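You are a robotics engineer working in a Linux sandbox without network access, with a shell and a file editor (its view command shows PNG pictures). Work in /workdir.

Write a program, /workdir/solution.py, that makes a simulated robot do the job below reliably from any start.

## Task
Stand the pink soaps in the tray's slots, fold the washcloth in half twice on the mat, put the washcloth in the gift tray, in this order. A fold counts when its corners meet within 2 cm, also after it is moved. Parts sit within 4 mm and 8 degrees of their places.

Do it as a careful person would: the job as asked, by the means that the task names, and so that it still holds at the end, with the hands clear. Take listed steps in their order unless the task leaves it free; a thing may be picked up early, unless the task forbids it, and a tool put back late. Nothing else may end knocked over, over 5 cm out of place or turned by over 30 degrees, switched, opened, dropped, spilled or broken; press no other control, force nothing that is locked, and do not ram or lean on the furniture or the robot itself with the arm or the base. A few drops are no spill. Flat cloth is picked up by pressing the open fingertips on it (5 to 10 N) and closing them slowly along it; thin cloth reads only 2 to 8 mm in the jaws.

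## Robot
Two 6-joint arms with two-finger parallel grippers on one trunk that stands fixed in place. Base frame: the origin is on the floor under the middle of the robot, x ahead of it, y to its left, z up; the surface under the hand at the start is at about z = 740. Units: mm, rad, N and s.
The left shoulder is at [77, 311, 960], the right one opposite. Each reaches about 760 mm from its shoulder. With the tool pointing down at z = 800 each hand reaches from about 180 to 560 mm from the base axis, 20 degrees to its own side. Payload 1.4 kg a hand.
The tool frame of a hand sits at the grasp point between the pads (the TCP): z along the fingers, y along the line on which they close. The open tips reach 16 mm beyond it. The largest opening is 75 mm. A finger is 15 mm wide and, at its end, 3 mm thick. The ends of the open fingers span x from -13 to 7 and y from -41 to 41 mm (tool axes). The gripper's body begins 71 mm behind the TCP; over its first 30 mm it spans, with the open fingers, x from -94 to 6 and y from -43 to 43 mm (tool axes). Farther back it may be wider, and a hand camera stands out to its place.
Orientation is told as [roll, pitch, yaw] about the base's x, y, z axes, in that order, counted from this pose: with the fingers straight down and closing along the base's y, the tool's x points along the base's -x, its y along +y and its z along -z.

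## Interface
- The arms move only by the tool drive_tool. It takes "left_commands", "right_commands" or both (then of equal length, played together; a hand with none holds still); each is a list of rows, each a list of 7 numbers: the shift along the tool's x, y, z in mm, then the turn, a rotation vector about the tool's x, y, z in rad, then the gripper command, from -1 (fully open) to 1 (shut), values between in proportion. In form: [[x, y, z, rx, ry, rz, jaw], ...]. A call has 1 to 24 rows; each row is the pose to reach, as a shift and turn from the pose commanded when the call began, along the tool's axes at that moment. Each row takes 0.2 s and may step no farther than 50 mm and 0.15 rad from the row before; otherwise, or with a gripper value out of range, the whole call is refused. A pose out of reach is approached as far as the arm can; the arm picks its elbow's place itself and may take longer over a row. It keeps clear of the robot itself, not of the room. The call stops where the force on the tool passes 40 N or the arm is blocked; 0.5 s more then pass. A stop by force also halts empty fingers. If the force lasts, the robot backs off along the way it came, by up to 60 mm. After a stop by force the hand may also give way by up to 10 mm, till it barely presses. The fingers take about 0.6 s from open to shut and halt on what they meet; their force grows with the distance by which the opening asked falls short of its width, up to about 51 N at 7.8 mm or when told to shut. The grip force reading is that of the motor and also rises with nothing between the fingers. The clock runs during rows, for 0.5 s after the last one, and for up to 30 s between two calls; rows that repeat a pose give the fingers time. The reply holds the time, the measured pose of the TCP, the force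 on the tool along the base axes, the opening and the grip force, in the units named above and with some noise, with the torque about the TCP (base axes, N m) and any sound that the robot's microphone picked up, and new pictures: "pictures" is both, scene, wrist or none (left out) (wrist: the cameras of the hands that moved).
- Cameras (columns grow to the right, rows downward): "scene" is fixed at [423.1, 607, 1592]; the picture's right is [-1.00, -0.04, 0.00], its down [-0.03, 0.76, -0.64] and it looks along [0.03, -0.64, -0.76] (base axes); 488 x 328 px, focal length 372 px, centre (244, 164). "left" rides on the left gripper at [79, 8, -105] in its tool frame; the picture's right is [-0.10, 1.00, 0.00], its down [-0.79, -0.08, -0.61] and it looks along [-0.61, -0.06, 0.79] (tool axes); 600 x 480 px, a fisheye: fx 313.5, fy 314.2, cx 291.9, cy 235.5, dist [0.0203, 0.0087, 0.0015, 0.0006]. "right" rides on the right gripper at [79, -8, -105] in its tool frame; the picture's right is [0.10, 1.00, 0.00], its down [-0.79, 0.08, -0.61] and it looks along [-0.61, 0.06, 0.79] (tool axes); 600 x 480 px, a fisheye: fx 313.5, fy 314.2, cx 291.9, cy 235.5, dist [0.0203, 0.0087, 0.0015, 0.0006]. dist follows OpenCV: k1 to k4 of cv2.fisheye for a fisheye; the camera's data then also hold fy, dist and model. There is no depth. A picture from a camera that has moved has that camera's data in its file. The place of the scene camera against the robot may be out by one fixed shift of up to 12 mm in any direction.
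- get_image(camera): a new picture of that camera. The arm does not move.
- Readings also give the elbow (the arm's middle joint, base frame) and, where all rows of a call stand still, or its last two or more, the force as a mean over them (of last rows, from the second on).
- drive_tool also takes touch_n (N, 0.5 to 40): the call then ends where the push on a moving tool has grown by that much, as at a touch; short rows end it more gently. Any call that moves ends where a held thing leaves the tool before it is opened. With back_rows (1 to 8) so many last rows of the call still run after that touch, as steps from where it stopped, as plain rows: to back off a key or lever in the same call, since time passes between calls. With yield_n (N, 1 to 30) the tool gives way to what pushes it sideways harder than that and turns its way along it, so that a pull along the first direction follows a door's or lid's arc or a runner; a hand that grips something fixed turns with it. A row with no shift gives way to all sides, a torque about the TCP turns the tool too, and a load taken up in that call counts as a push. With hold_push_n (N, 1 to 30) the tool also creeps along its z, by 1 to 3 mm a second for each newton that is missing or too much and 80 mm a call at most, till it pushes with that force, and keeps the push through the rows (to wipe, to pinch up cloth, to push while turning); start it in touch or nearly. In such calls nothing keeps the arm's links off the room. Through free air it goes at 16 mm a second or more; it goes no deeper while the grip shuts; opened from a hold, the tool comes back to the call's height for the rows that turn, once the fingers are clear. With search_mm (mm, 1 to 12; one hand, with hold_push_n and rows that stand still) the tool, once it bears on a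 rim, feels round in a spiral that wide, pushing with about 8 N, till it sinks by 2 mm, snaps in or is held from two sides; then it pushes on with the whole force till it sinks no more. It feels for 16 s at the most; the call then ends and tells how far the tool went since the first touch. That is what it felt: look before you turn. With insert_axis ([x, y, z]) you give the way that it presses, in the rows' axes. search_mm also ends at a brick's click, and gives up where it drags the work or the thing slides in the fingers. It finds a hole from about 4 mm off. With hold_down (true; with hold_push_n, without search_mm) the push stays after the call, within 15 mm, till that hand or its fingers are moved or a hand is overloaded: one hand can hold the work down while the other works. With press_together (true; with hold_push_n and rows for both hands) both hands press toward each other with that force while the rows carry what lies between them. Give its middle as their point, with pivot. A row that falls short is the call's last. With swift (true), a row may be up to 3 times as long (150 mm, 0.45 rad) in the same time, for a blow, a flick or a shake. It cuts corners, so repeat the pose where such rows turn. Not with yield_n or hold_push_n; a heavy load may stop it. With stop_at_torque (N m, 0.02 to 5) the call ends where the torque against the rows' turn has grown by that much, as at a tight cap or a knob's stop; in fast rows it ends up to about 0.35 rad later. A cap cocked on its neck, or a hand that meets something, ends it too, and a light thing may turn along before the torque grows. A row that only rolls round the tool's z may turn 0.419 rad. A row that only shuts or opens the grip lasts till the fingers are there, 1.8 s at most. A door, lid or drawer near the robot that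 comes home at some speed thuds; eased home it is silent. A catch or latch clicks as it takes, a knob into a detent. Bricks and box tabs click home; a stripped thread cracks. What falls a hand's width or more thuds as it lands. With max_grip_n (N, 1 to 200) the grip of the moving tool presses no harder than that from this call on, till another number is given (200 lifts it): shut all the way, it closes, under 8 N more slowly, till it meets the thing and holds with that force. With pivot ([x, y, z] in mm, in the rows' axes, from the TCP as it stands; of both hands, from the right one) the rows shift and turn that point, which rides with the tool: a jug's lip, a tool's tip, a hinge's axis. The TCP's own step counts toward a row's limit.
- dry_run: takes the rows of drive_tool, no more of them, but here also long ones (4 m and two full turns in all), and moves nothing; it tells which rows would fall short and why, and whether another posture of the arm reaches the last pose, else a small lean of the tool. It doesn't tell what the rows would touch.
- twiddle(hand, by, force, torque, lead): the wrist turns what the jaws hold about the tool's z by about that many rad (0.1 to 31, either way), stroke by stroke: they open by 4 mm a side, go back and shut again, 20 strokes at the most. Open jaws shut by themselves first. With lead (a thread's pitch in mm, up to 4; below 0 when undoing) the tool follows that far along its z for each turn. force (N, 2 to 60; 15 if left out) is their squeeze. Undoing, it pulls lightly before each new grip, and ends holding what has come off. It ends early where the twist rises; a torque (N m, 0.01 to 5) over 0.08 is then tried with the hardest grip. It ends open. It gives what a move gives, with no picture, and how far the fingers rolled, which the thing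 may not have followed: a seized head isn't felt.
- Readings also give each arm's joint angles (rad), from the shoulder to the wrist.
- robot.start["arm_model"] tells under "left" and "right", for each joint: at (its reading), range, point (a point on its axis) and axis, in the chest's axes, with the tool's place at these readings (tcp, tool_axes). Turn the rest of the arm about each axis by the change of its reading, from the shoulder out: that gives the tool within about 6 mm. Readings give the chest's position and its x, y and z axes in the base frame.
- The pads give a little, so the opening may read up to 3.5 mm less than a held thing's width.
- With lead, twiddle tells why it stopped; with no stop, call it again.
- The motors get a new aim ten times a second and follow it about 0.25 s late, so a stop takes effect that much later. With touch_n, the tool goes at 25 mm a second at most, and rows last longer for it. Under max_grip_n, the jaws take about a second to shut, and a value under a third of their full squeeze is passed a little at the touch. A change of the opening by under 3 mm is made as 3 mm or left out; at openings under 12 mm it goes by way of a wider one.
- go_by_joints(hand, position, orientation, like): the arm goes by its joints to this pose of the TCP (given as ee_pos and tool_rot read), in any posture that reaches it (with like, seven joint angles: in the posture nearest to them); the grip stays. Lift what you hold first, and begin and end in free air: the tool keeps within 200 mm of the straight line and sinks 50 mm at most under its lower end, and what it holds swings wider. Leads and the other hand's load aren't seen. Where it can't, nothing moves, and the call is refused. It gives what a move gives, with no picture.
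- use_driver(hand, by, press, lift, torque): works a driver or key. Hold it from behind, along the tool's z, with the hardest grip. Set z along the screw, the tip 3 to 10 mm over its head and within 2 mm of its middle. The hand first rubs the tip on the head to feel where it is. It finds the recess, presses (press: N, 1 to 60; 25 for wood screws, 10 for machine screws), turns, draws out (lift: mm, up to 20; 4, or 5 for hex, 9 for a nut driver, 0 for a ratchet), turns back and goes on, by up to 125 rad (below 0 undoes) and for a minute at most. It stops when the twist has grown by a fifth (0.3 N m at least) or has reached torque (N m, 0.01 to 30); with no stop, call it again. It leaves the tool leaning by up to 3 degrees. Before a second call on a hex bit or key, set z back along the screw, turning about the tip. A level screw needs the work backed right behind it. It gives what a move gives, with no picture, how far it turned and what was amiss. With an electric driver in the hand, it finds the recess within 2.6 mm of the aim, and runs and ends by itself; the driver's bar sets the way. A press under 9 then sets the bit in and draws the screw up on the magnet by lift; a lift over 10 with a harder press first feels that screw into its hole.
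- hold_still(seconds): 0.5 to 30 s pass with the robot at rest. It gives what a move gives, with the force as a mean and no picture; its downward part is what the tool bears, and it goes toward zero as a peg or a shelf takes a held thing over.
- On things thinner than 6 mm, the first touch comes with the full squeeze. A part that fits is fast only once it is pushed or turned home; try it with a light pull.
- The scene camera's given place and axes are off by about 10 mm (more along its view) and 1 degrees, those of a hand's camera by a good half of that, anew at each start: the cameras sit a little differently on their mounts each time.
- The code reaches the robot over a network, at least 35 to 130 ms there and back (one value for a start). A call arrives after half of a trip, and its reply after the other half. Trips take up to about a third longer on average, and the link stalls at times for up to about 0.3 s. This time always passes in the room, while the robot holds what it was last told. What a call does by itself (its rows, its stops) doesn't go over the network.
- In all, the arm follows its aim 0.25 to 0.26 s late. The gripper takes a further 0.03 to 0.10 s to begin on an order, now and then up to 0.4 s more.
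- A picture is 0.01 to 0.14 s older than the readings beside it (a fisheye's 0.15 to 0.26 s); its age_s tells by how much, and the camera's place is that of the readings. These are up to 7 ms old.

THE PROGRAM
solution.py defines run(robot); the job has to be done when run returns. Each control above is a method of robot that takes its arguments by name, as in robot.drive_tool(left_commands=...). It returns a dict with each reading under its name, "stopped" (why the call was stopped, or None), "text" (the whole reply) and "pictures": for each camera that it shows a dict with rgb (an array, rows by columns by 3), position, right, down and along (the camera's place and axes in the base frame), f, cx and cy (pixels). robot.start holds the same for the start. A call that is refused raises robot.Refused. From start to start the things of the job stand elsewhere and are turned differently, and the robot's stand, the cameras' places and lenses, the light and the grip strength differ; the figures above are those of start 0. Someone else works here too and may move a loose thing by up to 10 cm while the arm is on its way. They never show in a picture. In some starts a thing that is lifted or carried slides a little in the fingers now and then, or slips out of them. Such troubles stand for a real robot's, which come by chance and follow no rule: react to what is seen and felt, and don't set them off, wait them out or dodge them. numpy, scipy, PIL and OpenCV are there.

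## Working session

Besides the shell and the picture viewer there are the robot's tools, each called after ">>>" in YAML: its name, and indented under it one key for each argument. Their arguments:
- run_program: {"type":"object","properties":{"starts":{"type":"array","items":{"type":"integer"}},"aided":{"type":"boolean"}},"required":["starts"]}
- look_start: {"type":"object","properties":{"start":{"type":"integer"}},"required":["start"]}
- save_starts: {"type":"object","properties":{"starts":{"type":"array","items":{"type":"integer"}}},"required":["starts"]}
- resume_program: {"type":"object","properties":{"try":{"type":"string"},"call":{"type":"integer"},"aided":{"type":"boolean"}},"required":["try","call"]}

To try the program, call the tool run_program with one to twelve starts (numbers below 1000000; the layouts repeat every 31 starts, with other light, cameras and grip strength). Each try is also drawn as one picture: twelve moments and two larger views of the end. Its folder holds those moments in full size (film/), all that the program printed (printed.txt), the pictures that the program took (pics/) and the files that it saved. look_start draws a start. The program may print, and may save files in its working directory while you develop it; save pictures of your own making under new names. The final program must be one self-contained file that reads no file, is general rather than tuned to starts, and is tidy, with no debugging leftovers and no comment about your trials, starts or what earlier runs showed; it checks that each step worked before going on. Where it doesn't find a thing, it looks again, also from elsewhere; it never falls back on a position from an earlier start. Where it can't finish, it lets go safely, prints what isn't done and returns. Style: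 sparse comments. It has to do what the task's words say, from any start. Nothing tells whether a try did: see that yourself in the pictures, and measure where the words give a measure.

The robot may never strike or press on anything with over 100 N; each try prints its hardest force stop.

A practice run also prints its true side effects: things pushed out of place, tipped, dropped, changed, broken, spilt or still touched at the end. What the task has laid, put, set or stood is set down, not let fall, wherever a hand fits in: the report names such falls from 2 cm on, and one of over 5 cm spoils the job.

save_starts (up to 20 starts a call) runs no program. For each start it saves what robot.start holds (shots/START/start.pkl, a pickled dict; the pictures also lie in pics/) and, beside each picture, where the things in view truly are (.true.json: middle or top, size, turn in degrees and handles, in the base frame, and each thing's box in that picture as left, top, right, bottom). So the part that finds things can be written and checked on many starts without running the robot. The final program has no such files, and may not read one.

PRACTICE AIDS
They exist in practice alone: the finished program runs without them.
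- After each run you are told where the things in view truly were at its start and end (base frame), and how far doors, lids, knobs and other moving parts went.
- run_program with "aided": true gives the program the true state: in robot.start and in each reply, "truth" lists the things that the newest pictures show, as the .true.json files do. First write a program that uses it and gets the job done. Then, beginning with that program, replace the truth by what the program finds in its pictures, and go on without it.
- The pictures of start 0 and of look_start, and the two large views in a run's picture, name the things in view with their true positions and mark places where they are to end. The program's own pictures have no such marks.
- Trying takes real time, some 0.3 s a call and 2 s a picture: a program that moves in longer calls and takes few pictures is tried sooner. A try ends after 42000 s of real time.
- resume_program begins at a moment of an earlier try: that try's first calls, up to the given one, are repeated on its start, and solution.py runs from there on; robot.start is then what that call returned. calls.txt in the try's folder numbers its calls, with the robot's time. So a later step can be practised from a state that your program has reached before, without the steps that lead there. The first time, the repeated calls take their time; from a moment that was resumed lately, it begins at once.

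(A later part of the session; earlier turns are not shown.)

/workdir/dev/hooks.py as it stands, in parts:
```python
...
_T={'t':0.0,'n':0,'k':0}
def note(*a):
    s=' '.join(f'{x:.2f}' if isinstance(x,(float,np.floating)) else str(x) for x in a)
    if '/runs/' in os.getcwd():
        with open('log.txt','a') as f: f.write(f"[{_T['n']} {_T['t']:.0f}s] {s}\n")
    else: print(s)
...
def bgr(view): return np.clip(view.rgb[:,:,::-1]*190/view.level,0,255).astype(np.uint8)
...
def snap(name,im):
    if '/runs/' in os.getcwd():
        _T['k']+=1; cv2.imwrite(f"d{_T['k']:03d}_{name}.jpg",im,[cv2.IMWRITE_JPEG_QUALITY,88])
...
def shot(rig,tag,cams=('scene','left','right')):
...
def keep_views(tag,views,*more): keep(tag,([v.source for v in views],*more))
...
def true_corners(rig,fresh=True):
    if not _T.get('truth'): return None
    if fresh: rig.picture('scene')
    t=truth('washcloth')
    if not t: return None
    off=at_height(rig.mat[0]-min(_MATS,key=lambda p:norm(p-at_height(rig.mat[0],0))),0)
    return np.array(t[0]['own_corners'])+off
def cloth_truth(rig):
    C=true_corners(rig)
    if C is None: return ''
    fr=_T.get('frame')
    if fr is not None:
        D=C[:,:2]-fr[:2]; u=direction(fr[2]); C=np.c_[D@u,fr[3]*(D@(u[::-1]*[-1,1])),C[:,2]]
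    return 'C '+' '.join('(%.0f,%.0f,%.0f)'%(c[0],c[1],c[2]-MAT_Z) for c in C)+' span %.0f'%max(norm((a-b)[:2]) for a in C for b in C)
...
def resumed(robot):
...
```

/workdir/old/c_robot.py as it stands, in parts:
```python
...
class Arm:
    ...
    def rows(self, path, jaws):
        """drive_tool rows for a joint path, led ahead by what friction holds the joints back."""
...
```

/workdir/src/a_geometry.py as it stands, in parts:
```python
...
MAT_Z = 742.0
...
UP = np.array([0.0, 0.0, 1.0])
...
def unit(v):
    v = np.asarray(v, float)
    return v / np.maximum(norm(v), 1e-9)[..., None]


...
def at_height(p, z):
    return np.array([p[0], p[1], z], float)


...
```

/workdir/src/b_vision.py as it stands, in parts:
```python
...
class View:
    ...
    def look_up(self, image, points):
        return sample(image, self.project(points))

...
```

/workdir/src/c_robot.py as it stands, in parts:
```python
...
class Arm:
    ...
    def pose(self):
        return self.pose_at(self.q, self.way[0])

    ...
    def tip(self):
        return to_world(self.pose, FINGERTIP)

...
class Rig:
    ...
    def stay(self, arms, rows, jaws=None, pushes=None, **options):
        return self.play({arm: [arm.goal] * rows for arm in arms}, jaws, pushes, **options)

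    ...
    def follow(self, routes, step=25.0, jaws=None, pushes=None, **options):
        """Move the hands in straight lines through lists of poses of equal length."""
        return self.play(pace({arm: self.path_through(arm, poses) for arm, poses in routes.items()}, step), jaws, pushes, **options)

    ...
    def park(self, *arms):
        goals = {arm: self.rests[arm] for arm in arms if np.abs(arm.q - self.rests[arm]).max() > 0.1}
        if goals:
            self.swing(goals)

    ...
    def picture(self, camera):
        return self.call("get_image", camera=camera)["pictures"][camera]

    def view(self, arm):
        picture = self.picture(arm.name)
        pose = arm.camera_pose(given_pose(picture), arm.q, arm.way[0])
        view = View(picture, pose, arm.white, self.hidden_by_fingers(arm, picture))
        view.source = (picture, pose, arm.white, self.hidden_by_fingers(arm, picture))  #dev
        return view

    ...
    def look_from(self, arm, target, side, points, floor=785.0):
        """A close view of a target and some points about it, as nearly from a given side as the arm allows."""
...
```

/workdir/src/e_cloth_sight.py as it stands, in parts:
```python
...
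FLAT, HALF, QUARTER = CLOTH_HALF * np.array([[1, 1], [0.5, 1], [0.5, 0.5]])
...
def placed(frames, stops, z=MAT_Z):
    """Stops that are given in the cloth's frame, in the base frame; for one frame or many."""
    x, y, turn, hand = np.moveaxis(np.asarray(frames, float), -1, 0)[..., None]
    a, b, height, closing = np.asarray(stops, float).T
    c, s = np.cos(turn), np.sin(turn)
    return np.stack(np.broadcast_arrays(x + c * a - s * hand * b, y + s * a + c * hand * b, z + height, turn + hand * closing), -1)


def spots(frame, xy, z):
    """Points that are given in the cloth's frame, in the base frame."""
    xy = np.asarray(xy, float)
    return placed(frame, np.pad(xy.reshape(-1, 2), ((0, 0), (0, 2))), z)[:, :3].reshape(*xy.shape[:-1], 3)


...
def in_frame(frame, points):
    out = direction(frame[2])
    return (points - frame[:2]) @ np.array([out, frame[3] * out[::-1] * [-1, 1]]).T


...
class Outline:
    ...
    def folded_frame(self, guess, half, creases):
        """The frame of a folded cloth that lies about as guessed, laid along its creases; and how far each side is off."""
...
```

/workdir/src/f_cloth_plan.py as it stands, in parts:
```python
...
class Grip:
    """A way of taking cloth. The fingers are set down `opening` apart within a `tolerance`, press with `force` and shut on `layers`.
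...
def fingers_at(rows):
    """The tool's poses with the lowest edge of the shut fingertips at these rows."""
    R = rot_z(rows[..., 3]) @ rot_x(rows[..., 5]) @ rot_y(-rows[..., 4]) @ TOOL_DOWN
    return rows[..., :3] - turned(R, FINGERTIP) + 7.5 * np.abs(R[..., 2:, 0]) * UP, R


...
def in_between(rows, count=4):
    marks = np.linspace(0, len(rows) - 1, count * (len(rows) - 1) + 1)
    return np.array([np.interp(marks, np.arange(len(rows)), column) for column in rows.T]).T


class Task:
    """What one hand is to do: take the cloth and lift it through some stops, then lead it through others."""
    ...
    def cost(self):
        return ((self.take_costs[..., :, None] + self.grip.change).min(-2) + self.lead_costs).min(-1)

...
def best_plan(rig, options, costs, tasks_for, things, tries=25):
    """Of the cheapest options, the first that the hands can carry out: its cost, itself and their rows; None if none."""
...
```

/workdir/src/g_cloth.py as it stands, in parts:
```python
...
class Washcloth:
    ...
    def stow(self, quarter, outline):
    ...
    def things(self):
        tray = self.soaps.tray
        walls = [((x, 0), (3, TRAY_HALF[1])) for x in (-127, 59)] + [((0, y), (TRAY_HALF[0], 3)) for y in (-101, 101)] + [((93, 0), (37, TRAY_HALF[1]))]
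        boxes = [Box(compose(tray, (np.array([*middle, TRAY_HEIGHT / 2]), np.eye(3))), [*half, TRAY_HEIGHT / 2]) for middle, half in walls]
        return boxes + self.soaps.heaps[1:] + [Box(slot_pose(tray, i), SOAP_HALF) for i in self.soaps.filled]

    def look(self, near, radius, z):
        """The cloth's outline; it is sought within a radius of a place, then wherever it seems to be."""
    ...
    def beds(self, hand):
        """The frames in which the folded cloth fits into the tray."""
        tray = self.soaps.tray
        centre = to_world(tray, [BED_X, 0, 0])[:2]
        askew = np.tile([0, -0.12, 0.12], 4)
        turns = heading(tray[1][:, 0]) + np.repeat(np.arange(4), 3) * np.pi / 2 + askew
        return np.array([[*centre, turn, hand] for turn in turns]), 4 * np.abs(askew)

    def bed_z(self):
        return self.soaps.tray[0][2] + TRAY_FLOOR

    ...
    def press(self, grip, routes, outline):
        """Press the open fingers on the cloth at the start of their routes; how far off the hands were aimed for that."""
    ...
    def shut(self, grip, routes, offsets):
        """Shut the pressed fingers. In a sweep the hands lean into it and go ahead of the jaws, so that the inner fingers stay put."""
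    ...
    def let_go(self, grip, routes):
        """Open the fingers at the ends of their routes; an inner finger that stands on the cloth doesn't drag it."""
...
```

```bash
cd /workdir && cat src/c_robot.py
```

```text
# ---------------------------------------------------------------- the arms

JOINT_LAG = np.array([3.7, 12.0, 5.5, 4.0, 4.5, 5.5]) * 1e-3
JOINT_STIFFNESS = np.array([80, 80, 80, 15, 10, 10]) * 1e3
OPEN_TIPS = np.array([[5.7, -39.0, 13.5], [5.7, 39.0, 13.5]])
FINGERTIP = np.array([0.0, 0.0, FINGER_REACH])
# An arm's errors: shift and turn of its base, joint offsets, shift and turn of its camera, play of its first joint.
ERROR_SIGMAS = np.r_[12, 6, 4, [0.012] * 3, 0.01, 0.02, 0.02, 0.05, 0.015, 0.04, [6] * 3, [0.009] * 3, 0.003]
# A finger's section at its tip and at its root: z, its ends in x, its thickness.
FINGER_SECTIONS = np.array([[FINGER_REACH, -8, 7, 3], [-68, -70, 7, 16]])
HAND_BALLS = np.array([[x, y, -82, 16] for x in (-82, -44, -6) for y in (-38, 0, 38)]
                      + [[-44, 0, -118, 36], [-44, 0, -160, 36]]
                      + [[x, 0, -122, 10] for x in (15, 35, 55)] + [[88, 0, -118, 22]], float)
MOUNTING_PLATE = Box((np.array([45.0, 0.0, 860.0]), np.eye(3)), [136, 400, 40])
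LINE_OF_SIGHT = unit([-0.33, 0.0, 0.94])
NO_LOAD = np.zeros((0, 3))


def pose_of(vector):
    return vector[:3], rot(vector[3:6])


def finger_points(opening, bulk=1.0):
    """Points along the edges of the two fingers."""
    z, back, front, thick = np.linspace(*FINGER_SECTIONS, 8).T * [[1], [1], [1], [bulk]]
    return np.array([np.c_[np.concatenate([back, front] * 2), sign * (opening / 2 + np.r_[0 * z, 0 * z, thick, thick]), np.tile(z, 4)]
                     for sign in (-1, 1)])


class Arm:
    """One arm. Joint angles are as the motors read them, poses are where the hand truly is.

    The joints are soft, so the command (aim) leads the wanted angles (goal) by what friction holds
    back (way), by a learnt correction (trim) and by what it takes to press on something (push).
    """

    def __init__(self, name, start):
        self.name, self.side = name, SIDE[name]
        self.errors = np.zeros(len(ERROR_SIGMAS))
        self.way = np.zeros(6)
        self.white = self.hidden = self.tips = None
        self.load = NO_LOAD
        self.mounts = []
        self.read(start)
        self.restart()
        self.jaw = self.width

    def read(self, reply):
        q = np.delete(reply[self.name + "_joint angles"], 2)
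        roll, pitch, yaw = reply[self.name + "_tool_rot"]
        (p, R), points, axes = chain(self.side, q)
        miss = np.r_[reply[self.name + "_ee_pos"] - p, rotvec(rot_z(yaw) @ rot_y(pitch) @ rot_x(roll) @ TOOL_DOWN @ R.T)]
        weight = np.repeat([1 / 0.1, 1 / 0.0015], 3)
        J = np.vstack([np.cross(axes, p - points).T, axes.T]) * weight[:, None]
        self.q = q + np.linalg.solve(J.T @ J + np.eye(6) / 0.0008 ** 2, J.T @ (miss * weight))
        self.width = reply[self.name + "_width"]
        self.force = np.array(reply.get(self.name + "_mean force", reply[self.name + "_force"]), float)

    def restart(self):
        """After a stop the robot's command is where the hand has got to."""
        self.goal, self.aim = self.q, chain(self.side, self.q)[0]
        self.trim, self.push, self.checks = np.zeros(6), np.zeros(3), 0

    def check_aim(self):
        """In free air the readings tell where the command must be."""
        told = chain(self.side, self.q + JOINT_LAG * self.way)[0]
        self.checks = self.checks + 1 if norm(told[0] - self.aim[0]) < 20 else 0
        self.aim = blend(self.aim, told, max(1 / (self.checks + 1), 0.15))

    def base_error(self):
        shift, turn = pose_of(self.errors)
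        return arm_base(self.side) + shift - turn @ arm_base(self.side), turn

    def offsets(self, way):
        return self.errors[6:12] + np.r_[self.errors[18] * way, np.zeros(5)]

    def pose_at(self, q, way=0.0):
        return compose(self.base_error(), chain(self.side, q + self.offsets(way))[0])

    @property
    def pose(self):
        return self.pose_at(self.q, self.way[0])

    @property
    def target(self):
        return self.pose_at(self.goal, self.way[0])

    @property
    def tip(self):
        return to_world(self.pose, FINGERTIP)

    def joints(self, pose, way=0.0):
        return solve_joints(self.side, compose(inverse(self.base_error()), pose)) - self.offsets(way)

    def margin(self, pose):
        """How far the joints are from their ends; nothing where the hand would come near its own shoulder."""
        gaps = norm(carried(pose, HAND_BALLS[:, :3]) - arm_base(self.side) - 20 * UP) - HAND_BALLS[:, 3]
        return np.where(gaps.min(-1) > 65, joint_margin(self.joints(pose)), 0)

    def body(self, q, opening=None, load=None):
        """Balls that cover the arm, the hand, its camera and its load: centres and radii."""
        tool, joints, axes = chain(self.side, q + self.offsets(0))
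        ends = np.moveaxis(joints, -2, 0)
        links = [a + t * (b - a) for a, b, n in zip(ends[1:], ends[2:], (3, 6, 2)) for t in np.linspace(0, 1, n + 1)[1:]]
        links.append(ends[4] + 52 * self.side * axes[..., 4, :])
        fingers = finger_points(self.width if opening is None else opening).reshape(-1, 3)
        hand = np.vstack([HAND_BALLS[:, :3], fingers, self.load if load is None else load])
        centres = np.concatenate([np.stack(links, -2), carried(tool, hand)], -2)
        radii = np.r_[[45] * 3, [38] * 9, HAND_BALLS[:, 3], np.zeros(len(hand) - len(HAND_BALLS))]
        return to_world(self.base_error(), centres), radii

    def mount(self):
        shifts, turns = zip(*self.mounts)
        return np.mean(shifts, axis=0), rot(np.mean([rotvec(R @ turns[0].T) for R in turns], axis=0)) @ turns[0]

    def eye(self):
        """The camera's pose in the tool's frame."""
        return compose(self.mount(), pose_of(self.errors[12:18]))

    def camera_pose(self, given, q, way):
        on_tool = compose(inverse(chain(self.side, q)[0]), given)
        return compose(self.pose_at(q, way), compose(on_tool, pose_of(self.errors[12:18])))

    def error_twists(self, camera, q, way, about):
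        """How a point that rides with the camera moves with each of the arm's errors."""
        _, points, axes = chain(self.side, q + self.offsets(way))
        joints = [twist(a, p, about) for a, p in zip(axes, points)]
        base = frame_twists((arm_base(self.side), np.eye(3)), about)
        return np.array(base + joints + frame_twists(camera, about) + [way * joints[0]]).T

    def lead_to(self, q, jaw, push):
        """The command that leads on to these joint angles: a pose and an opening."""
        self.way = np.clip(self.way + (q - self.goal) / 0.0015, -1, 1)
        self.goal, self.jaw, self.push = q, jaw, push
        tool, points, axes = chain(self.side, q)
        torque = np.cross(axes, to_world(tool, FINGERTIP) - points) @ push
        self.aim = chain(self.side, q + JOINT_LAG * self.way + self.trim + torque / JOINT_STIFFNESS)[0]
        return self.aim, jaw


def in_sight(rays, R):
    """Whether the camera of a hand that is turned by R shows what lies along these rays, past the open fingers."""
    across, aside, _ = np.moveaxis(unit(rays) @ R, -1, 0)
    return (across < 0.03) & (np.abs(aside) < 0.62) & (across > np.where(np.abs(aside) > 0.42, -0.6, -0.47))


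def drive_row(origin, pose, opening):
    p, R = compose(inverse(origin), pose)
    return [*p, *rotvec(R), float(np.clip(1 - 2 * opening / FULL_OPENING, -1, 1))]


def rows_needed(a, b):
    return int(max(norm(b[0] - a[0]) / 48, norm(rotvec(b[1] @ a[1].T)) / 0.125)) + 1


def pace(paths, step):
    """Resample joint paths of equal length into rows of at most step mm that ease in and out."""
    effort = 1e-6
    for arm, path in paths.items():
        p, R = chain(arm.side, path)[0]
        turn = np.maximum(np.linalg.norm(np.diff(R, axis=0), axis=(1, 2)) / np.sqrt(2), np.abs(np.diff(path, axis=0)).max(1))
        effort = np.maximum(effort, np.maximum(norm(np.diff(p, axis=0)) / step, turn / min(0.11, 0.006 * step)))
    done = np.r_[0, np.cumsum(effort)]
    speeds = np.ones(int(np.ceil(done[-1] + (1.0 if done[-1] > 0.5 else 0))))
    speeds[[0, -1]] = 0.5
    marks = np.cumsum(speeds) / speeds.sum() * done[-1]
    return {arm: np.array([np.interp(marks, done, joint) for joint in path.T]).T for arm, path in paths.items()}


class Rig:
    """The robot's two arms and three cameras, and what they have to keep clear of."""

    def __init__(self, robot):
        self.robot = robot
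        self.left, self.right = self.arms = [Arm(name, robot.start) for name in SIDE]
        self.mat, self.looks = None, 0
        self.scene_pose = given_pose(self.picture("scene"))
        self.scene_white = None
        self.rests = {self.left: self.rest_joints(self.left, (0.45, 1.35)), self.right: self.rest_joints(self.right, (-0.1,))}
        for arm in self.arms:
            arm.mounts.append(compose(inverse(chain(arm.side, arm.q)[0]), given_pose(self.picture(arm.name))))

    def other(self, arm):
        return self.left if arm is self.right else self.right

    def room(self, body, things=(), floor=MAT_Z):
        """How far a body keeps from the walls, the robot's plate, a level floor and some things."""
        centres, radii = body
        gaps = [centres[..., 2] - floor] + [thing.gap(centres) for thing in (MOUNTING_PLATE, *things)]
        if self.mat is not None:
            local = to_local(self.mat, centres)
            gaps += [local[..., 1] - BENCH_RIGHT, BENCH_BACK - local[..., 0]]
        return (np.min(gaps, axis=0) - radii).min(-1)

    def gap(self, joints):
        """The room between the two arms at these joint angles; an arm that isn't named stays where it is."""
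        (a, first), (b, second) = (arm.body(joints.get(arm, arm.q)) for arm in self.arms)
        some = (first > 0) | (np.arange(len(first)) % 8 == 3), (second > 0) | (np.arange(len(second)) % 8 == 3)
        apart = norm(a[..., some[0], None, :] - b[..., None, some[1], :])
        return (apart - np.maximum(first[some[0], None], 8) - np.maximum(second[some[1]], 8)).min((-1, -2))

    def call(self, control, **arguments):
        reply = getattr(self.robot, control)(**arguments)
        _T['n'] += 1; _T['t'] = reply.get('time_s', _T['t']); _T['truth'] = reply.get('truth') or _T.get('truth')  #dev
        if reply['stopped'] or 'reach' in reply['text'] or 'sound' in reply['text'] or 'heard' in reply['text']: note('  !', [l for l in reply['text'].split('\n') if not l.startswith(('left_', 'right_', 'chest', 'time', 'left joints', 'right joints'))])  #dev
        if "left_ee_pos" in reply:
            for arm in self.arms:
                arm.read(reply)
        return reply

    def play(self, paths, jaws=None, pushes=None, **options):
        """Play rows of joint angles. Openings and pushes are given for each row, or reached evenly. False if cut short."""
        count = len(next(iter(paths.values())))
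        stops = {}
        for arm, path in paths.items():
            jaw, push = (jaws or {}).get(arm, arm.jaw), np.asarray((pushes or {}).get(arm, arm.push), float)
            stops[arm] = [(arm.aim, arm.jaw), *map(arm.lead_to, path, jaw if np.ndim(jaw) else np.linspace(arm.jaw, jaw, count + 1)[1:],
                                                   push if push.ndim > 1 else np.linspace(arm.push, push, count + 1)[1:])]
        splits = np.max([[rows_needed(a[0], b[0]) for a, b in zip(own, own[1:])] for own in stops.values()], axis=0)
        stops = {arm: own[:1] + [(blend(a[0], b[0], (k + 1) / n), b[1]) for a, b, n in zip(own, own[1:], splits) for k in range(n)]
                 for arm, own in stops.items()}
        for part in np.array_split(np.arange(splits.sum()), np.ceil(splits.sum() / 24)):
            commands = {arm.name + "_commands": [drive_row(own[part[0]][0], *own[i + 1]) for i in part] for arm, own in stops.items()}
            reply = self.call("drive_tool", **commands, **options)
            if reply["stopped"] or "out of reach" in reply["text"]:
                for arm in paths:
                    arm.restart()
                return False
        return True

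    def stay(self, arms, rows, jaws=None, pushes=None, **options):
        return self.play({arm: [arm.goal] * rows for arm in arms}, jaws, pushes, **options)

    def path_through(self, arm, poses):
        """Joint angles along straight lines from the hand's target through some poses."""
        stops = [arm.target] + list(poses)
        dense = [blend(a, b, t) for a, b in zip(stops, stops[1:]) for t in np.linspace(0, 1, 9)[1:]]
        path, way = [arm.goal], arm.way[0]
        for pose in dense:
            way = np.clip(way + (arm.joints(pose, way)[0] - path[-1][0]) / 0.006, -1, 1)
            path.append(arm.joints(pose, way))
        if joint_margin(np.array(path)).min() < -0.12 or norm(arm.pose_at(path[-1])[0] - stops[-1][0]) > 20:
            raise Surprise("a place is out of the %s arm's reach" % arm.name)

    def follow(self, routes, step=25.0, jaws=None, pushes=None, **options):
        """Move the hands in straight lines through lists of poses of equal length."""
        return self.play(pace({arm: self.path_through(arm, poses) for arm, poses in routes.items()}, step), jaws, pushes, **options)

    def settle(self, goals, tolerance=1.5, tries=3):
        """Come down onto poses, again and again from the same side, till the readings agree with them sideways."""
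        for attempt in range(tries):
            paths = {}
            for arm, pose in goals.items():
                if attempt == 0 or self.miss(arm, pose) > tolerance:
                    q = arm.joints(pose, 1.0)
                    lift = arm.joints(shifted(pose, 14 * UP), 1.0) - q
                    back = np.where(lift > 0, 1, -1) * np.maximum(np.abs(lift), 0.014) * [0, 1, 1, 1, 1, 1] - [0.008, 0, 0, 0, 0, 0]
                    if attempt:
                        arm.trim = np.clip(arm.trim + (q - arm.q) * (1.0 if attempt == 1 else 0.6), -0.04, 0.04)
                    start = pace({arm: np.array([arm.goal, q + back])}, 25.0)[arm]
                    paths[arm] = list(start) + [q + back * t for t in (1.0, 0.6, 0.25, 0.0)]
            if not paths:
                break
            count = max(map(len, paths.values()))
            self.play({arm: path[:1] * (count - len(path)) + path for arm, path in paths.items()})
            note('   settle', *[(np.r_[arm.pose[0] - pose[0], np.degrees(rotvec(arm.pose[1] @ pose[1].T))]) for arm, pose in goals.items()])  #dev

    def miss(self, arm, pose):
        return max(norm((arm.pose[0] - pose[0])[:2]), 60 * norm(rotvec(arm.pose[1] @ pose[1].T)))

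    def swing(self, goals, jaws=None, floor=800.0):
        """Travel by the joints, bending the way till it clears the walls, the other arm and all that is lower than floor."""
        t = np.linspace(0, 1, 25)[:, None]
        paths = {arm: arm.goal + t * (q - arm.goal) for arm, q in goals.items()}
        bends = np.random.default_rng(0).normal(size=(400, 6)) * np.linspace(0, 0.55, 400)[:, None]
        for arm, straight in paths.items():
            best = -np.inf
            for bend in bends:
                path = straight + np.sin(np.pi * t) * bend
                if joint_margin(path).min() >= min(0.0, joint_margin(straight).min()):
                    rooms = np.array([self.room(arm.body(path), floor=floor), self.gap({**paths, arm: path})])
                    wanted = np.minimum(np.minimum(rooms[:, :1] + 120 * t.T, rooms[:, -1:] + 120 * (1 - t.T)), 35)
                    if (rooms - wanted).min() > best:
                        best, chosen = (rooms - wanted).min(), path
                    if best > -3:
                        break
            if best < -3: note('  swing shortfall', arm.name, best)  #dev
            if best < -25:
                raise Trouble("the %s arm has no free way" % arm.name)
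            paths[arm] = chosen
            arm.trim = np.zeros(6)
        if not self.play(pace(paths, 36.0), jaws, {arm: np.zeros(3) for arm in goals}):
            return False
        for arm in goals:
            arm.check_aim()
        return True

    def rest_joints(self, arm, yaws):
        """Joint angles for waiting at one of some bearings: the first at which the scene camera sees past the arm."""
        rests = [solve_joints(arm.side, (arm_base(arm.side) + rot_z(yaw) @ [215, 0, 50], hand_turn(yaw, 0.15))) for yaw in yaws]
        aside = [(norm(to_local(self.scene_pose, centres)[:, :2]) - radii).min() for centres, radii in map(arm.body, rests)]
        return rests[np.minimum(aside, 40).argmax()]

    def waiting(self, arm):
        """A box round an arm at its rest, with the room that the robot keeps between its arms."""
        centres, radii = arm.body(self.rests[arm], FULL_OPENING, NO_LOAD)
        axes = rot_z(-arm.side * self.rests[arm][0])
        low, high = (centres @ axes - radii[:, None]).min(0), (centres @ axes + radii[:, None]).max(0)
        return Box((axes @ (low + high) / 2, axes), (high - low) / 2 + 28)

    def park(self, *arms):
        goals = {arm: self.rests[arm] for arm in arms if np.abs(arm.q - self.rests[arm]).max() > 0.1}
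        if goals:
            self.swing(goals)

    def nearer_arm(self, place):
        """The arm to look at a place with; the other one makes way."""
        arm = min(self.arms, key=lambda arm: norm(place[:2] - arm_base(arm.side)[:2]) - 60 * (arm is self.right))
        self.park(self.other(arm))
        return arm

    def draw_back(self):
        """Open and lift the hands that are down on the bench."""
        for arm in self.arms:
            if arm.tip[2] < MAT_Z + 45:
                self.stay([arm], 3, {arm: max(arm.width, 30)}, {arm: np.zeros(3)})
                self.play(pace({arm: np.array([arm.q, arm.joints(shifted(arm.pose, 70 * UP))])}, 18))

    def picture(self, camera):
        return self.call("get_image", camera=camera)["pictures"][camera]

    def view(self, arm):
        picture = self.picture(arm.name)
        pose = arm.camera_pose(given_pose(picture), arm.q, arm.way[0])
        view = View(picture, pose, arm.white, self.hidden_by_fingers(arm, picture))
        view.source = (picture, pose, arm.white, self.hidden_by_fingers(arm, picture))  #dev
        return view

    def look(self, arm, target, distance, count, radius=0.0):
        """Views from above of all within a radius of a point, at about that distance and from places well apart."""
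        random = np.random.default_rng(self.looks)
        self.looks += 1
        yaw, lean, roll, reach, x, y = random.uniform([-np.pi, -0.4, -0.4, 0.8, -0.6, -0.6], [np.pi, 1.2, 0.4, 1.25, 0.6, 0.6], (6000, 6)).T
        R = hand_turn(yaw, lean) @ rot_x(roll)
        eye = target + radius * np.c_[x, y, 0 * x] - R @ LINE_OF_SIGHT * distance * reach[:, None]
        poses = eye - R @ arm.eye()[0], R
        q, fine = arm.joints(poses), arm.margin(poses) > 0.1
        fine[fine] = (self.room(arm.body(q[fine], FULL_OPENING), floor=800) > 30) & (self.gap({arm: q[fine]}) > 40)
        ring = np.arange(12) * np.pi / 6
        rays = target + radius * np.c_[np.cos(ring), np.sin(ring), 0 * ring] - eye[fine, None]
        shown = in_sight(rays, R[fine])
        worth = shown * -unit(rays)[..., 2] * np.minimum(distance / norm(rays), 1) ** 0.5
        q, eye, seen, views = q[fine], eye[fine], np.zeros(len(ring)), []
        for _ in range(count if fine.any() else 0):
            apart = np.min([norm(eye - view.pose[0]) / distance for view in views] + [np.full(len(q), 0.6)], axis=0)
            need = 0.35 ** seen
            best = np.argmax(3 * worth @ need / need.sum() + (1 if radius else 2) * apart - 0.12 * norm(q - arm.q))
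            self.swing({arm: q[best]}, {} if len(arm.load) else {arm: FULL_OPENING})
            seen += shown[best]
            views.append(self.view(arm))
        return views

    def look_from(self, arm, target, side, points, floor=785.0):
        """A close view of a target and some points about it, as nearly from a given side as the arm allows."""
        random = np.random.default_rng(self.looks)
        self.looks += 1
        yaw, lean, roll, distance, x, y = random.uniform([-np.pi, -0.9, -0.7, 150, -0.16, -0.35], [np.pi, 1.2, 0.7, 280, 0.25, 0.35], (80000, 6)).T
        R = hand_turn(yaw, lean) @ rot_x(roll)
        back = -turned(R, unit(LINE_OF_SIGHT + np.c_[x, y, 0 * x]))
        eye = target + back * distance[:, None]
        costs = np.where(in_sight(points - eye[:, None], R).all(-1), norm(back - side) + distance / 700, np.inf)
        some = np.argsort(costs)[:4000]
        poses = eye[some] - R[some] @ arm.eye()[0], R[some]
        q, fine = arm.joints(poses), (arm.margin(poses) > 0.08) & np.isfinite(costs[some])
        fine[fine] = (self.room(arm.body(q[fine], FULL_OPENING), floor=floor) > 25) & (self.gap({arm: q[fine]}) > 40)
        if not fine.any():
            raise Surprise("the %s hand can't get a close view" % arm.name)
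        self.swing({arm: q[fine][np.argmin(costs[some][fine] + 0.04 * norm(q[fine] - arm.q))]}, {arm: FULL_OPENING}, floor)
        return self.view(arm)

    def hidden_by_fingers(self, arm, picture):
        if arm.hidden is None:
            return None
        hidden = arm.hidden.astype(np.uint8)
        lens = View(picture, arm.eye(), arm.white)
        if arm.width < FULL_OPENING - 3:
            hidden[:int(lens.project([0, 0, -68])[1]) - 25] = 0
            cv2.fillConvexPoly(hidden, cv2.convexHull(cv2.findNonZero(hidden)), 1)
        for points in filter(len, [*finger_points(max(arm.width, 0), 1.8), arm.load]):
            cv2.fillConvexPoly(hidden, cv2.convexHull(np.int32(lens.project(points))), 1)
        return cv2.dilate(hidden, disc(3)) > 0

    def scene_view(self):
        picture = self.picture("scene")
        view = View(picture, self.scene_pose, self.scene_white, self.hidden_by_arms(View(picture, self.scene_pose, 0)))
        view.source = (picture, self.scene_pose, self.scene_white, view.open < 0.5)  #dev
        return view

    def hidden_by_arms(self, view):
        hidden = np.zeros(view.grey.shape, np.uint8)
        for arm in self.arms:
            for centre, radius in zip(*arm.body(arm.q)):
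                depth = to_local(view.pose, centre)[2]
                if depth > 100:
                    cv2.circle(hidden, tuple(map(int, view.project(centre))), int((radius + 14) * view.focal[0] / depth), 1, -1)
        return hidden > 0


# ---------------------------------------------------------------- calibration

class Survey:
    """Finds the arms' and cameras' errors, and the mat, from how the mat looks at various poses of the hands."""

    def __init__(self, rig):
        self.rig = rig
        self.sights, self.misfits = [], []
        self.mat = self.first_mat = None

    def run(self):
        rig = self.rig
        rig.stay(rig.arms, 2, {arm: FULL_OPENING for arm in rig.arms})
        rig.park(*rig.arms)
        rig.mat = self.mat = self.first_mat = self.locate_mat()
        for arm in rig.arms:
            self.tour(arm)
            rig.park(arm)
        self.align_scene()
        rig.mat = self.mat

    def locate_mat(self):
        rig = self.rig
        fit = find_mat(rig.scene_view())
        for arm, yaw in itertools.product(rig.arms, (0.6, 0.0)):
            if fit is None:
                turn = -arm.side * yaw
                rig.swing({arm: solve_joints(arm.side, (arm_base(arm.side) + rot_z(turn) @ [300, 0, 70], hand_turn(turn, 0.15)))})
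                fit = find_mat(rig.view(arm))
                rig.park(arm)
        if fit is None:
            raise Trouble("the mat was not found")
        return at_height(fit.pose[0], MAT_Z), rot_z(heading(fit.pose[1][:, 0]))

    def outlooks(self, arm, count):
        """Joint angles, as unlike as possible, at which the camera has the mat in sight; in the order of a short tour."""
        random = np.random.default_rng(count)
        options = []
        for _ in range(2500):
            yaw, lean, roll, height = random.uniform([-2, -0.35, -0.45, 885], [2, 0.75, 0.45, 1010])
            R = hand_turn(yaw - 0.6 * arm.side, lean) @ rot_x(roll)
            aim = R @ LINE_OF_SIGHT
            eye = self.mat[0] + [*random.uniform(-50, 50, 2), 0] - aim * (height + (R @ arm.eye()[0])[2] - MAT_Z) / -aim[2]
            pose = eye - R @ arm.eye()[0], R
            q = arm.joints(pose)
            if joint_margin(q) > 0.12 and aim[2] < -0.6 and eye[2] > 900 and pose[0][0] > 240 and abs(q[5]) < 1.5 and q[0] > -0.3 and q[2] > 0.8:
                if self.rig.room(arm.body(q), floor=800) > 45 and self.rig.gap({arm: q}) > 50:
                    options.append(q)
        if len(options) < count:
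            raise Trouble("the %s hand can't get a view of the mat" % arm.name)
        options = np.array(options)
        chosen = [options[norm(options - np.median(options, axis=0)).argmin()]]
        while len(chosen) < count:
            chosen.append(options[norm((options[:, None] - chosen) * [1.5, 1, 1, 1, 1.5, 0.6]).min(1).argmax()])
        order, left = [chosen[0]], chosen[1:]
        while left:
            order.append(left.pop(int(np.argmin([np.abs(q - order[-1]).max() for q in left]))))
        return order

    def tour(self, arm):
        """Look at the mat from more and more places, till enough of the sights agree."""
        rig, shots = self.rig, []
        for count in (9, 6, 5):
            for q in self.outlooks(arm, count):
                rig.swing({arm: q}, floor=830)
                picture = rig.picture(arm.name)
                shots.append((picture, arm.q, arm.way[0]))
                arm.mounts.append(compose(inverse(chain(arm.side, arm.q)[0]), given_pose(picture)))
            keep('tour_' + arm.name, shots[-count:])  #dev
            self.digest(arm, shots)
            if sum(sight[0] is arm and misfit < 10 for sight, misfit in zip(self.sights, self.misfits)) >= 7:
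                return
        raise Trouble("the %s hand's camera doesn't show the mat well enough" % arm.name)

    def digest(self, arm, shots):
        views = [View(picture, given_pose(picture)) for picture, _, _ in shots]
        arm.white = np.median([view.white for view in views], axis=0)
        arm.tips, gripper = fingertips([view.grey / view.level for view in views])
        arm.hidden = cv2.dilate(gripper.astype(np.uint8), disc(2)) > 0
        arm.lens = views[0]
        for reaches in (None, (12, 8, 5, 3, 3)):
            self.sights = [sight for sight in self.sights if sight[0] is not arm]
            for picture, q, way in shots:
                view = View(picture, arm.camera_pose(given_pose(picture), q, way), arm.white, arm.hidden)
                fit = find_mat(view) if reaches is None else Fit([view], mat_model, self.mat, [8, 8, 8, 0.03, 0.03, 0.03], reaches)
                if fit is not None and fit.support >= 70 and norm(fit.pose[0] - self.mat[0]) < 90:
                    self.sights.append((arm, given_pose(picture), q, way, compose(inverse(view.pose), fit.pose), fit.information))
            self.solve()
        note(arm.name, 'errors', arm.errors[:3], np.degrees(arm.errors[3:12]), arm.errors[12:15], np.degrees(arm.errors[15:]), 'misfits', np.array(self.misfits), 'mat', self.mat[0], np.degrees(heading(self.mat[1][:, 0])))  #dev

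    def solve(self):
        arms, size = self.rig.arms, len(ERROR_SIGMAS)
        prior = np.r_[ERROR_SIGMAS, ERROR_SIGMAS, 30, 30, 0.05] ** -2
        for iteration in range(10):
            drift = np.r_[arms[0].errors, arms[1].errors, (self.mat[0] - self.first_mat[0])[:2], rotvec(self.mat[1] @ self.first_mat[1].T)[2]]
            H, b = np.diag(prior), prior * drift
            self.misfits = []
            for arm, given, q, way, relative, information in self.sights:
                camera = arm.camera_pose(given, q, way)
                centre, R = compose(camera, relative)
                miss = np.r_[centre - self.mat[0], rotvec(R @ self.mat[1].T)]
                miss[5] = wrap(miss[5], np.pi / 2)
                shake = np.array(frame_twists(camera, centre)).T * np.repeat([0.35, 0.0008], 3)
                W = np.linalg.inv(shake @ shake.T + 0.4 ** 2 * np.linalg.inv(information + np.diag(np.repeat([1e-4, 1.0], 3))))
                self.misfits.append(np.sqrt(miss @ W @ miss))
                W = W / (1 + miss @ W @ miss / (16 + 1e4 * 0.2 ** iteration))
                J = np.zeros((6, len(prior)))
                J[:, arms.index(arm) * size + np.arange(size)] = arm.error_twists(camera, q, way, centre)
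                J[[0, 1, 5], [-3, -2, -1]] = -1
                H, b = H + J.T @ W @ J, b + J.T @ W @ miss
            for index, arm in enumerate(arms):
                if arm.tips is not None:
                    miss = self.tip_miss(arm, np.zeros(6))
                    J = np.zeros((4, len(prior)))
                    J[:, index * size + np.arange(12, 18)] = np.array([self.tip_miss(arm, 1e-4 * e) - miss for e in np.eye(6)]).T / 1e-4
                    weight = 0.3 / (1 + miss @ miss / (25 + 1e4 * 0.2 ** iteration))
                    H, b = H + weight * J.T @ J, b + weight * J.T @ miss
            step = -np.linalg.solve(H, b)
            for index, arm in enumerate(arms):
                arm.errors = arm.errors + step[index * size:(index + 1) * size]
            self.mat = self.mat[0] + [*step[-3:-1], 0], rot_z(step[-1]) @ self.mat[1]

    def tip_miss(self, arm, change):
        arm.lens.pose = compose(arm.mount(), pose_of(arm.errors[12:18] + change))
        return (arm.lens.project(OPEN_TIPS) - arm.tips).ravel()

    def align_scene(self):
        view = self.rig.scene_view()
        fit = find_mat(view)
        self.rig.scene_white = view.white
        if fit is not None and norm(fit.pose[0] - self.mat[0]) < 90:
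            self.rig.scene_pose = compose(self.mat, compose(inverse(fit.pose), view.pose))
```

```bash
cd /workdir && grep -h "QUARTER" runs/065_start{43,60,89,57,33}/log.txt | cut -c1-200; cat > exp/e37.py <<'EOF'
# resume before the stow; side views of the stack afterwards
import re as _re
def before_stow(robot):
    rig,w=resumed(robot); S=int(_re.search(r'start(\d+)',os.getcwd()).group(1))
    import glob
    f=sorted(glob.glob('/workdir/runs/06[25]_start%d/log.txt'%S))[-1]
    l=[l for l in open(f) if '] QUARTER' in l][-1]
    w.frame=np.array(l.split('QUARTER [')[1].split(']')[0].split(),float); w.folds=2
    outline=w.look(w.frame[:2],105,MAT_Z+9); w.frame,off=outline.folded_frame(w.frame,QUARTER,range(2))
    return rig,w,outline,S
def side_views(w,frame,tag,dirs=((-1.1,-0.1),(-0.8,-0.8),(0,-1.1))):
    rig=w.rig; ims=[]; z=w.floor+8
    for u,v in dirs:
        place=spots(frame,[-65,-45],z); d=spots(frame,[u,v],1)-at_height(frame,0)
        try: view=rig.look_from(rig.right,place,unit(d),spots(frame,[[-75,-85],[-75,-10],[-40,-80]],z))
        except Surprise: continue
        e=view.pose[0]; keep_views('side',[view],frame,z,true_corners(rig,False))
        fwd=unit(place-e); right=unit(np.cross(fwd,UP)); down=np.cross(fwd,right)
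        a,b=np.meshgrid(np.arange(-55,55,0.25),np.arange(-35,35,0.25))
        im=np.ascontiguousarray(view.look_up(bgr(view),place+a[...,None]*right+b[...,None]*down))
        for c in true_corners(rig,False):
            p=e+(c-e)*((place-e)@fwd)/((c-e)@fwd)-place; cv2.circle(im,(int((p@right+55)*4),int((p@down+35)*4)),2,(0,0,255),-1)
        cv2.putText(im,tag+' %.1f %.1f'%tuple((in_frame(frame,e[:2])-[-65,-45])/(e[2]-z)),(2,14),0,0.5,(0,0,0),1); ims.append(im)
    if ims: snap('side_'+tag,np.hstack(ims))
EOF
cat exp/e37.py > exp/e37a.py; cat >> exp/e37a.py <<'EOF'
def run(robot):
    rig,w,outline,S=before_stow(robot)
    side_views(w,w.frame,'mat')
    _lead,_let=w.lead,w.let_go
    def lead(routes): shot(rig,'shut',('right',)); _lead(routes); shot(rig,'led',('right',))
    w.lead=lead
    w.stow(w.frame,outline); _T['frame']=w.frame
    note('IN TRAY',cloth_truth(rig)); side_views(w,w.frame,'tray')
    rig.park(*rig.arms)
EOF
python3 dev/build.py exp/e37a.py
```

```text
[521 943s] QUARTER [361.61  -8.63   5.55   1.  ] C (-58,-65,26) (-64,-74,20) (-65,-73,12) (-63,-65,3) span 11
[399 721s] QUARTER [420.98 -52.9    0.3    1.  ] C (-63,-66,11) (-65,-62,3) (-59,-61,24) (-64,-75,22) span 15
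[567 1068s] QUARTER [388.5  -60.9    6.03   1.  ] C (-63,-72,9) (-66,-63,4) (-68,-60,26) (-67,-69,24) span 12
[372 650s] QUARTER [402.43  -5.44   5.54   1.  ] C (-62,-70,27) (-64,-69,14) (-61,-65,3) (-62,-59,28) span 11
[658 1236s] QUARTER [453.37 -61.61   0.87   1.  ] C (-66,-68,14) (-66,-71,8) (-60,-65,3) (-63,-61,25) span 11
```

>>> resume_program:
  try: "065_start43"
  call: 535
  aided: true

```text
start 43: the program ran to its end; ended at 1159 s after 111 calls; force stops 0; side effects: none; picture: runs/066_start43/film.png
truly, at the start (base frame, mm): gift tray middle [486.0, -245.0, 756.0], turned -56.0 degrees; guest soap middle [476.0, 224.0, 767.0], turned -62.0 degrees; guest soap middle [287.0, 260.0, 767.0], turned -153.0 degrees; guest soap middle [384.0, 237.0, 767.0], turned 102.0 degrees; guest soap middle [602.0, 255.0, 767.0], turned -176.0 degrees; washcloth middle [353.0, 13.0, 761.0], its own corners [[392.0, 31.0, 745.0], [428.0, -75.0, 745.0], [241.0, 7.0, 744.0], [354.0, 163.0, 746.0]], 37% lying open; mat top [438.0, 10.0, 742.0], turned -90.0 degrees; gift tray top [468.0, -217.0, 747.0], turned -56.0 degrees; banded soap bar middle [398.0, 320.0, 755.0], turned -4.0 degrees; brown mailer right inner wall middle [397.0, 413.0, 741.0], turned to -0.0 degrees (shut 90.0, open 0.0); brown mailer right wall top middle [397.0, 443.0, 741.0], turned to -0.0 degrees (shut 90.0, open 0.0); brown mailer right front ear middle [320.0, 483.0, 741.0], turned to -0.0 degrees (shut 90.0, open 0.0); brown mailer right outer wall middle [397.0, 474.0, 741.0], turned to -0.0 degrees (shut 90.0, open 0.0); brown mailer right back ear middle [475.0, 483.0, 741.0], turned to 0.0 degrees (shut 90.0, open 0.0)
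truly, at the end (base frame, mm): gift tray middle [486.0, -245.0, 757.0], turned -56.0 degrees; guest soap middle [558.0, -310.0, 772.0], turned -56.0 degrees; guest soap middle [517.0, -338.0, 772.0], turned 123.0 degrees; guest soap middle [600.0, -282.0, 772.0], turned -56.0 degrees; guest soap middle [475.0, -365.0, 772.0], turned -56.0 degrees; washcloth middle [473.0, -206.0, 762.0], its own corners [[392.0, -213.0, 779.0], [383.0, -221.0, 759.0], [385.0, -216.0, 754.0], [399.0, -201.0, 750.0]], 26% lying open; mat top [438.0, 10.0, 742.0], turned -90.0 degrees; gift tray top [467.0, -217.0, 747.0], turned -56.0 degrees; brown mailer right front ear middle [320.0, 483.0, 741.0], turned to -0.0 degrees (shut 90.0, open 0.0); banded soap bar middle [398.0, 320.0, 755.0], turned -4.0 degrees; brown mailer right inner wall middle [397.0, 413.0, 741.0], turned to -0.0 degrees (shut 90.0, open 0.0); brown mailer right wall top middle [397.0, 443.0, 741.0], turned to -0.0 degrees (shut 90.0, open 0.0); brown mailer right outer wall middle [397.0, 474.0, 741.0], turned to -0.0 degrees (shut 90.0, open 0.0); brown mailer front wall middle [319.0, 590.0, 741.0], turned to 0.0 degrees (shut 90.0, open 0.0); brown mailer right back ear middle [475.0, 483.0, 741.0], turned to 0.0 degrees (shut 90.0, open 0.0); brown mailer middle [397.0, 590.0, 741.0], turned -90.0 degrees
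truly, parts that move: brown mailer right inner wall turns from 90 (shut) to 0 (open) degrees: -0 at the start, -0 to -0 on the way, -0 at the end; brown mailer right wall top turns from 90 (shut) to 0 (open) degrees: -0 at the start, -0 to -0 on the way, -0 at the end; brown mailer right front ear turns from 90 (shut) to 0 (open) degrees: -0 at the start, -0 to -0 on the way, -0 at the end; brown mailer right outer wall turns from 90 (shut) to 0 (open) degrees: -0 at the start, -0 to -0 on the way, -0 at the end; brown mailer right back ear turns from 90 (shut) to 0 (open) degrees: 0 at the start, 0 to 0 on the way, 0 at the end; brown mailer front wall turns from 90 (shut) to 0 (open) degrees: 0 at the start, 0 to 0 on the way, 0 at the end; brown mailer right lid wing turns from 90 (shut) to 0 (open) degrees: 0 at the start, 0 to 0 on the way, 0 at the end; brown mailer back wall turns from 90 (shut) to 0 (open) degrees: -0 at the start, -0 to -0 on the way, -0 at the end
```

```bash
cd /workdir && cat > dev/stack.py <<'EOF'
import sys,glob,cv2,numpy as np
F=sum([sorted(glob.glob('/workdir/runs/'+a)) for a in sys.argv[1:]],[]); ims=[cv2.imread(f) for f in F]
w=max(i.shape[1] for i in ims); cv2.imwrite('/workdir/out/a.png',np.vstack([np.pad(i,((0,2),(0,w-i.shape[1]),(0,0))) for i in ims]))
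EOF
awk '/STOW/{f=1} f' runs/066_start43/log.txt | cut -c1-200; python3 dev/stack.py '066_start43/*side*.jpg'
```

```text
[87 1122s] STOW C (-55,-64,26) (-61,-73,20) (-62,-72,12) (-60,-64,3) span 11
[90 1128s]    settle [-0.18  0.08 -0.62 -0.09  0.1  -0.11]
[92 1131s] pressed [-1.7 -1.7  7.5 11.5]
[94 1134s] shut (10.7, array([-5.27, -6.59])) C (-52,-19,55) (-51,-34,48) (-49,-38,27) (-50,-37,15) span 19
[95 1134s] shut ('l', [245, 382, 1012], 74.7, [1, 0, 1]) ('r', [319, -6, 766], 10.7, [-4, -5, 18]) [[312, 12, 797], [302, 1, 790], [301, -3, 769], [301, -2, 757]] 0.22 797.00
[99 1142s] led (10.0, array([3.84, 1.69, 8.22])) C (171,-71,66) (167,-82,57) (169,-85,36) (169,-83,25) span 14
[100 1142s] led ('l', [245, 382, 1012], 74.7, [1, 0, 1]) ('r', [445, -198, 778], 10.0, [-3, -1, 5]) [[436, -180, 808], [426, -185, 799], [425, -189, 778], [426, -187, 767]] 0.22 808.00
[104 1147s] IN TRAY C (-47,-63,37) (-45,-75,17) (-48,-70,12) (-53,-50,8) span 26
```

View /workdir/out/a.png

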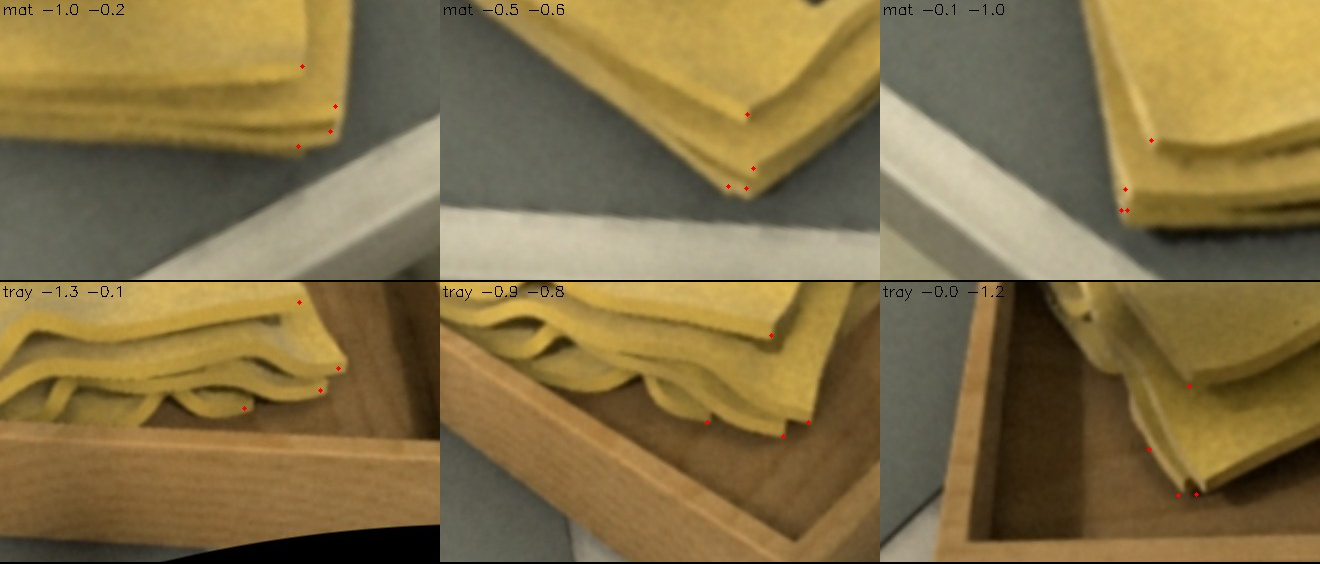

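```bash
cd /workdir && python3 - <<'EOF'
import cv2,glob,numpy as np
F=sorted(glob.glob('runs/066_start43/*shut.jpg'))+sorted(glob.glob('runs/066_start43/*led.jpg'))
cv2.imwrite('out/a.png',np.hstack([cv2.resize(cv2.imread(f)[100:400],None,fx=1.4,fy=1.4,interpolation=cv2.INTER_CUBIC) for f in F]))
EOF
```

```text
(no output)
```

View /workdir/out/a.png

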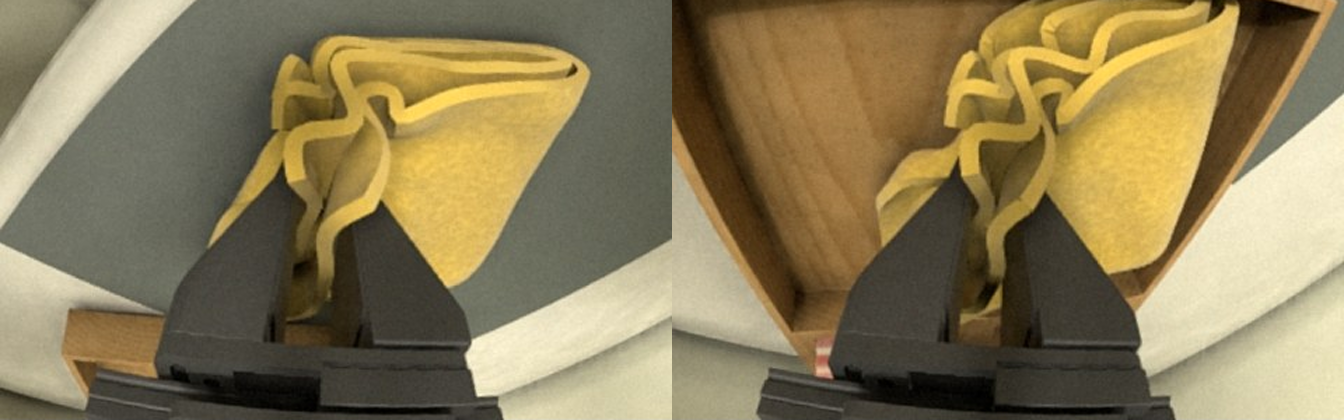

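```bash
cd /workdir && cat >> exp/e37.py <<'EOF'
def film_lead(w,routes,ims):
    rig=w.rig; (arm,rows),=routes.items()
    def pic(tag):
        im=rig.picture(arm.name)['rgb'][:,:,::-1][70:330,140:460]
        im=np.ascontiguousarray(np.clip(im*(200/np.percentile(im,90)),0,255).astype(np.uint8)); cv2.putText(im,tag,(3,14),0,0.5,(0,0,255),1); ims.append(im)
    pic('shut'); rig.stay([arm],1,pushes={arm:np.zeros(3)})
    for k in range(len(rows)-1):
        rig.follow({arm:zip(*fingers_at(in_between(rows[k:k+2],3)[1:]))},20)
        if k>=2:
            pic('h%.0f'%(arm.tip[2]-w.bed_z())); note('  at',in_frame(_T['frame'],arm.tip[:2]).round(),round(arm.tip[2]-MAT_Z),cloth_truth(rig))
    return pic
def transfer(w,quarter,outline,grip,take,lead,tag,beds=None,z=None,film=True):
    rig=w.rig; arm=rig.right
    if beds is None: (beds,askew),z=w.beds(quarter[3]),w.bed_z()
    else: askew=np.arange(len(beds))*0.3
    task=lambda bed: Task(arm,grip,placed(quarter,take),placed(bed,lead,z))
    plan=best_plan(rig,beds,task(beds).cost()+askew,lambda bed:[task(bed)],w.things())
    if plan is None: note('NO PLAN',tag); return None
    _T['frame']=quarter; note('VARIANT',tag); note('STOW',cloth_truth(rig))
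    routes=plan[2]; w.shut(grip,routes,w.press(grip,routes,outline)); _T['frame']=plan[1]; ims=[]
    if film: pic=film_lead(w,routes,ims)
    else: w.lead(routes)
    global STACK_GRIP
    STACK_GRIP=grip; w.let_go(grip,routes); w.frame,w.floor=plan[1],z
    if film:
        pic('end'); ims+=[0*ims[0]]*(-len(ims)%4); snap('film_'+tag,np.vstack([np.hstack(ims[i:i+4]) for i in range(0,len(ims),4)]))
    note('IN TRAY',cloth_truth(rig))
    return plan[1]
EOF
cat exp/e37.py > exp/e37a.py; cat >> exp/e37a.py <<'EOF'
def run(robot):
    rig,w,outline,S=before_stow(robot); P=np.pi/2
    G=Grip(58,8,0.22,4,8,release=50)
    take=[(0,y,h,P) for y,h in ((29,0),(22,50),(0,185))]
    lead=[(0,y,h,P) for y,h in ((-65,180),(-55,125),(-28,85),(12,48),(36,22),(36,8))]
    transfer(w,w.frame,outline,G,take,lead,'V2'); side_views(w,w.frame,'tray')
    rig.park(*rig.arms)
EOF
python3 dev/build.py exp/e37a.py
```

```text
(no output)
```

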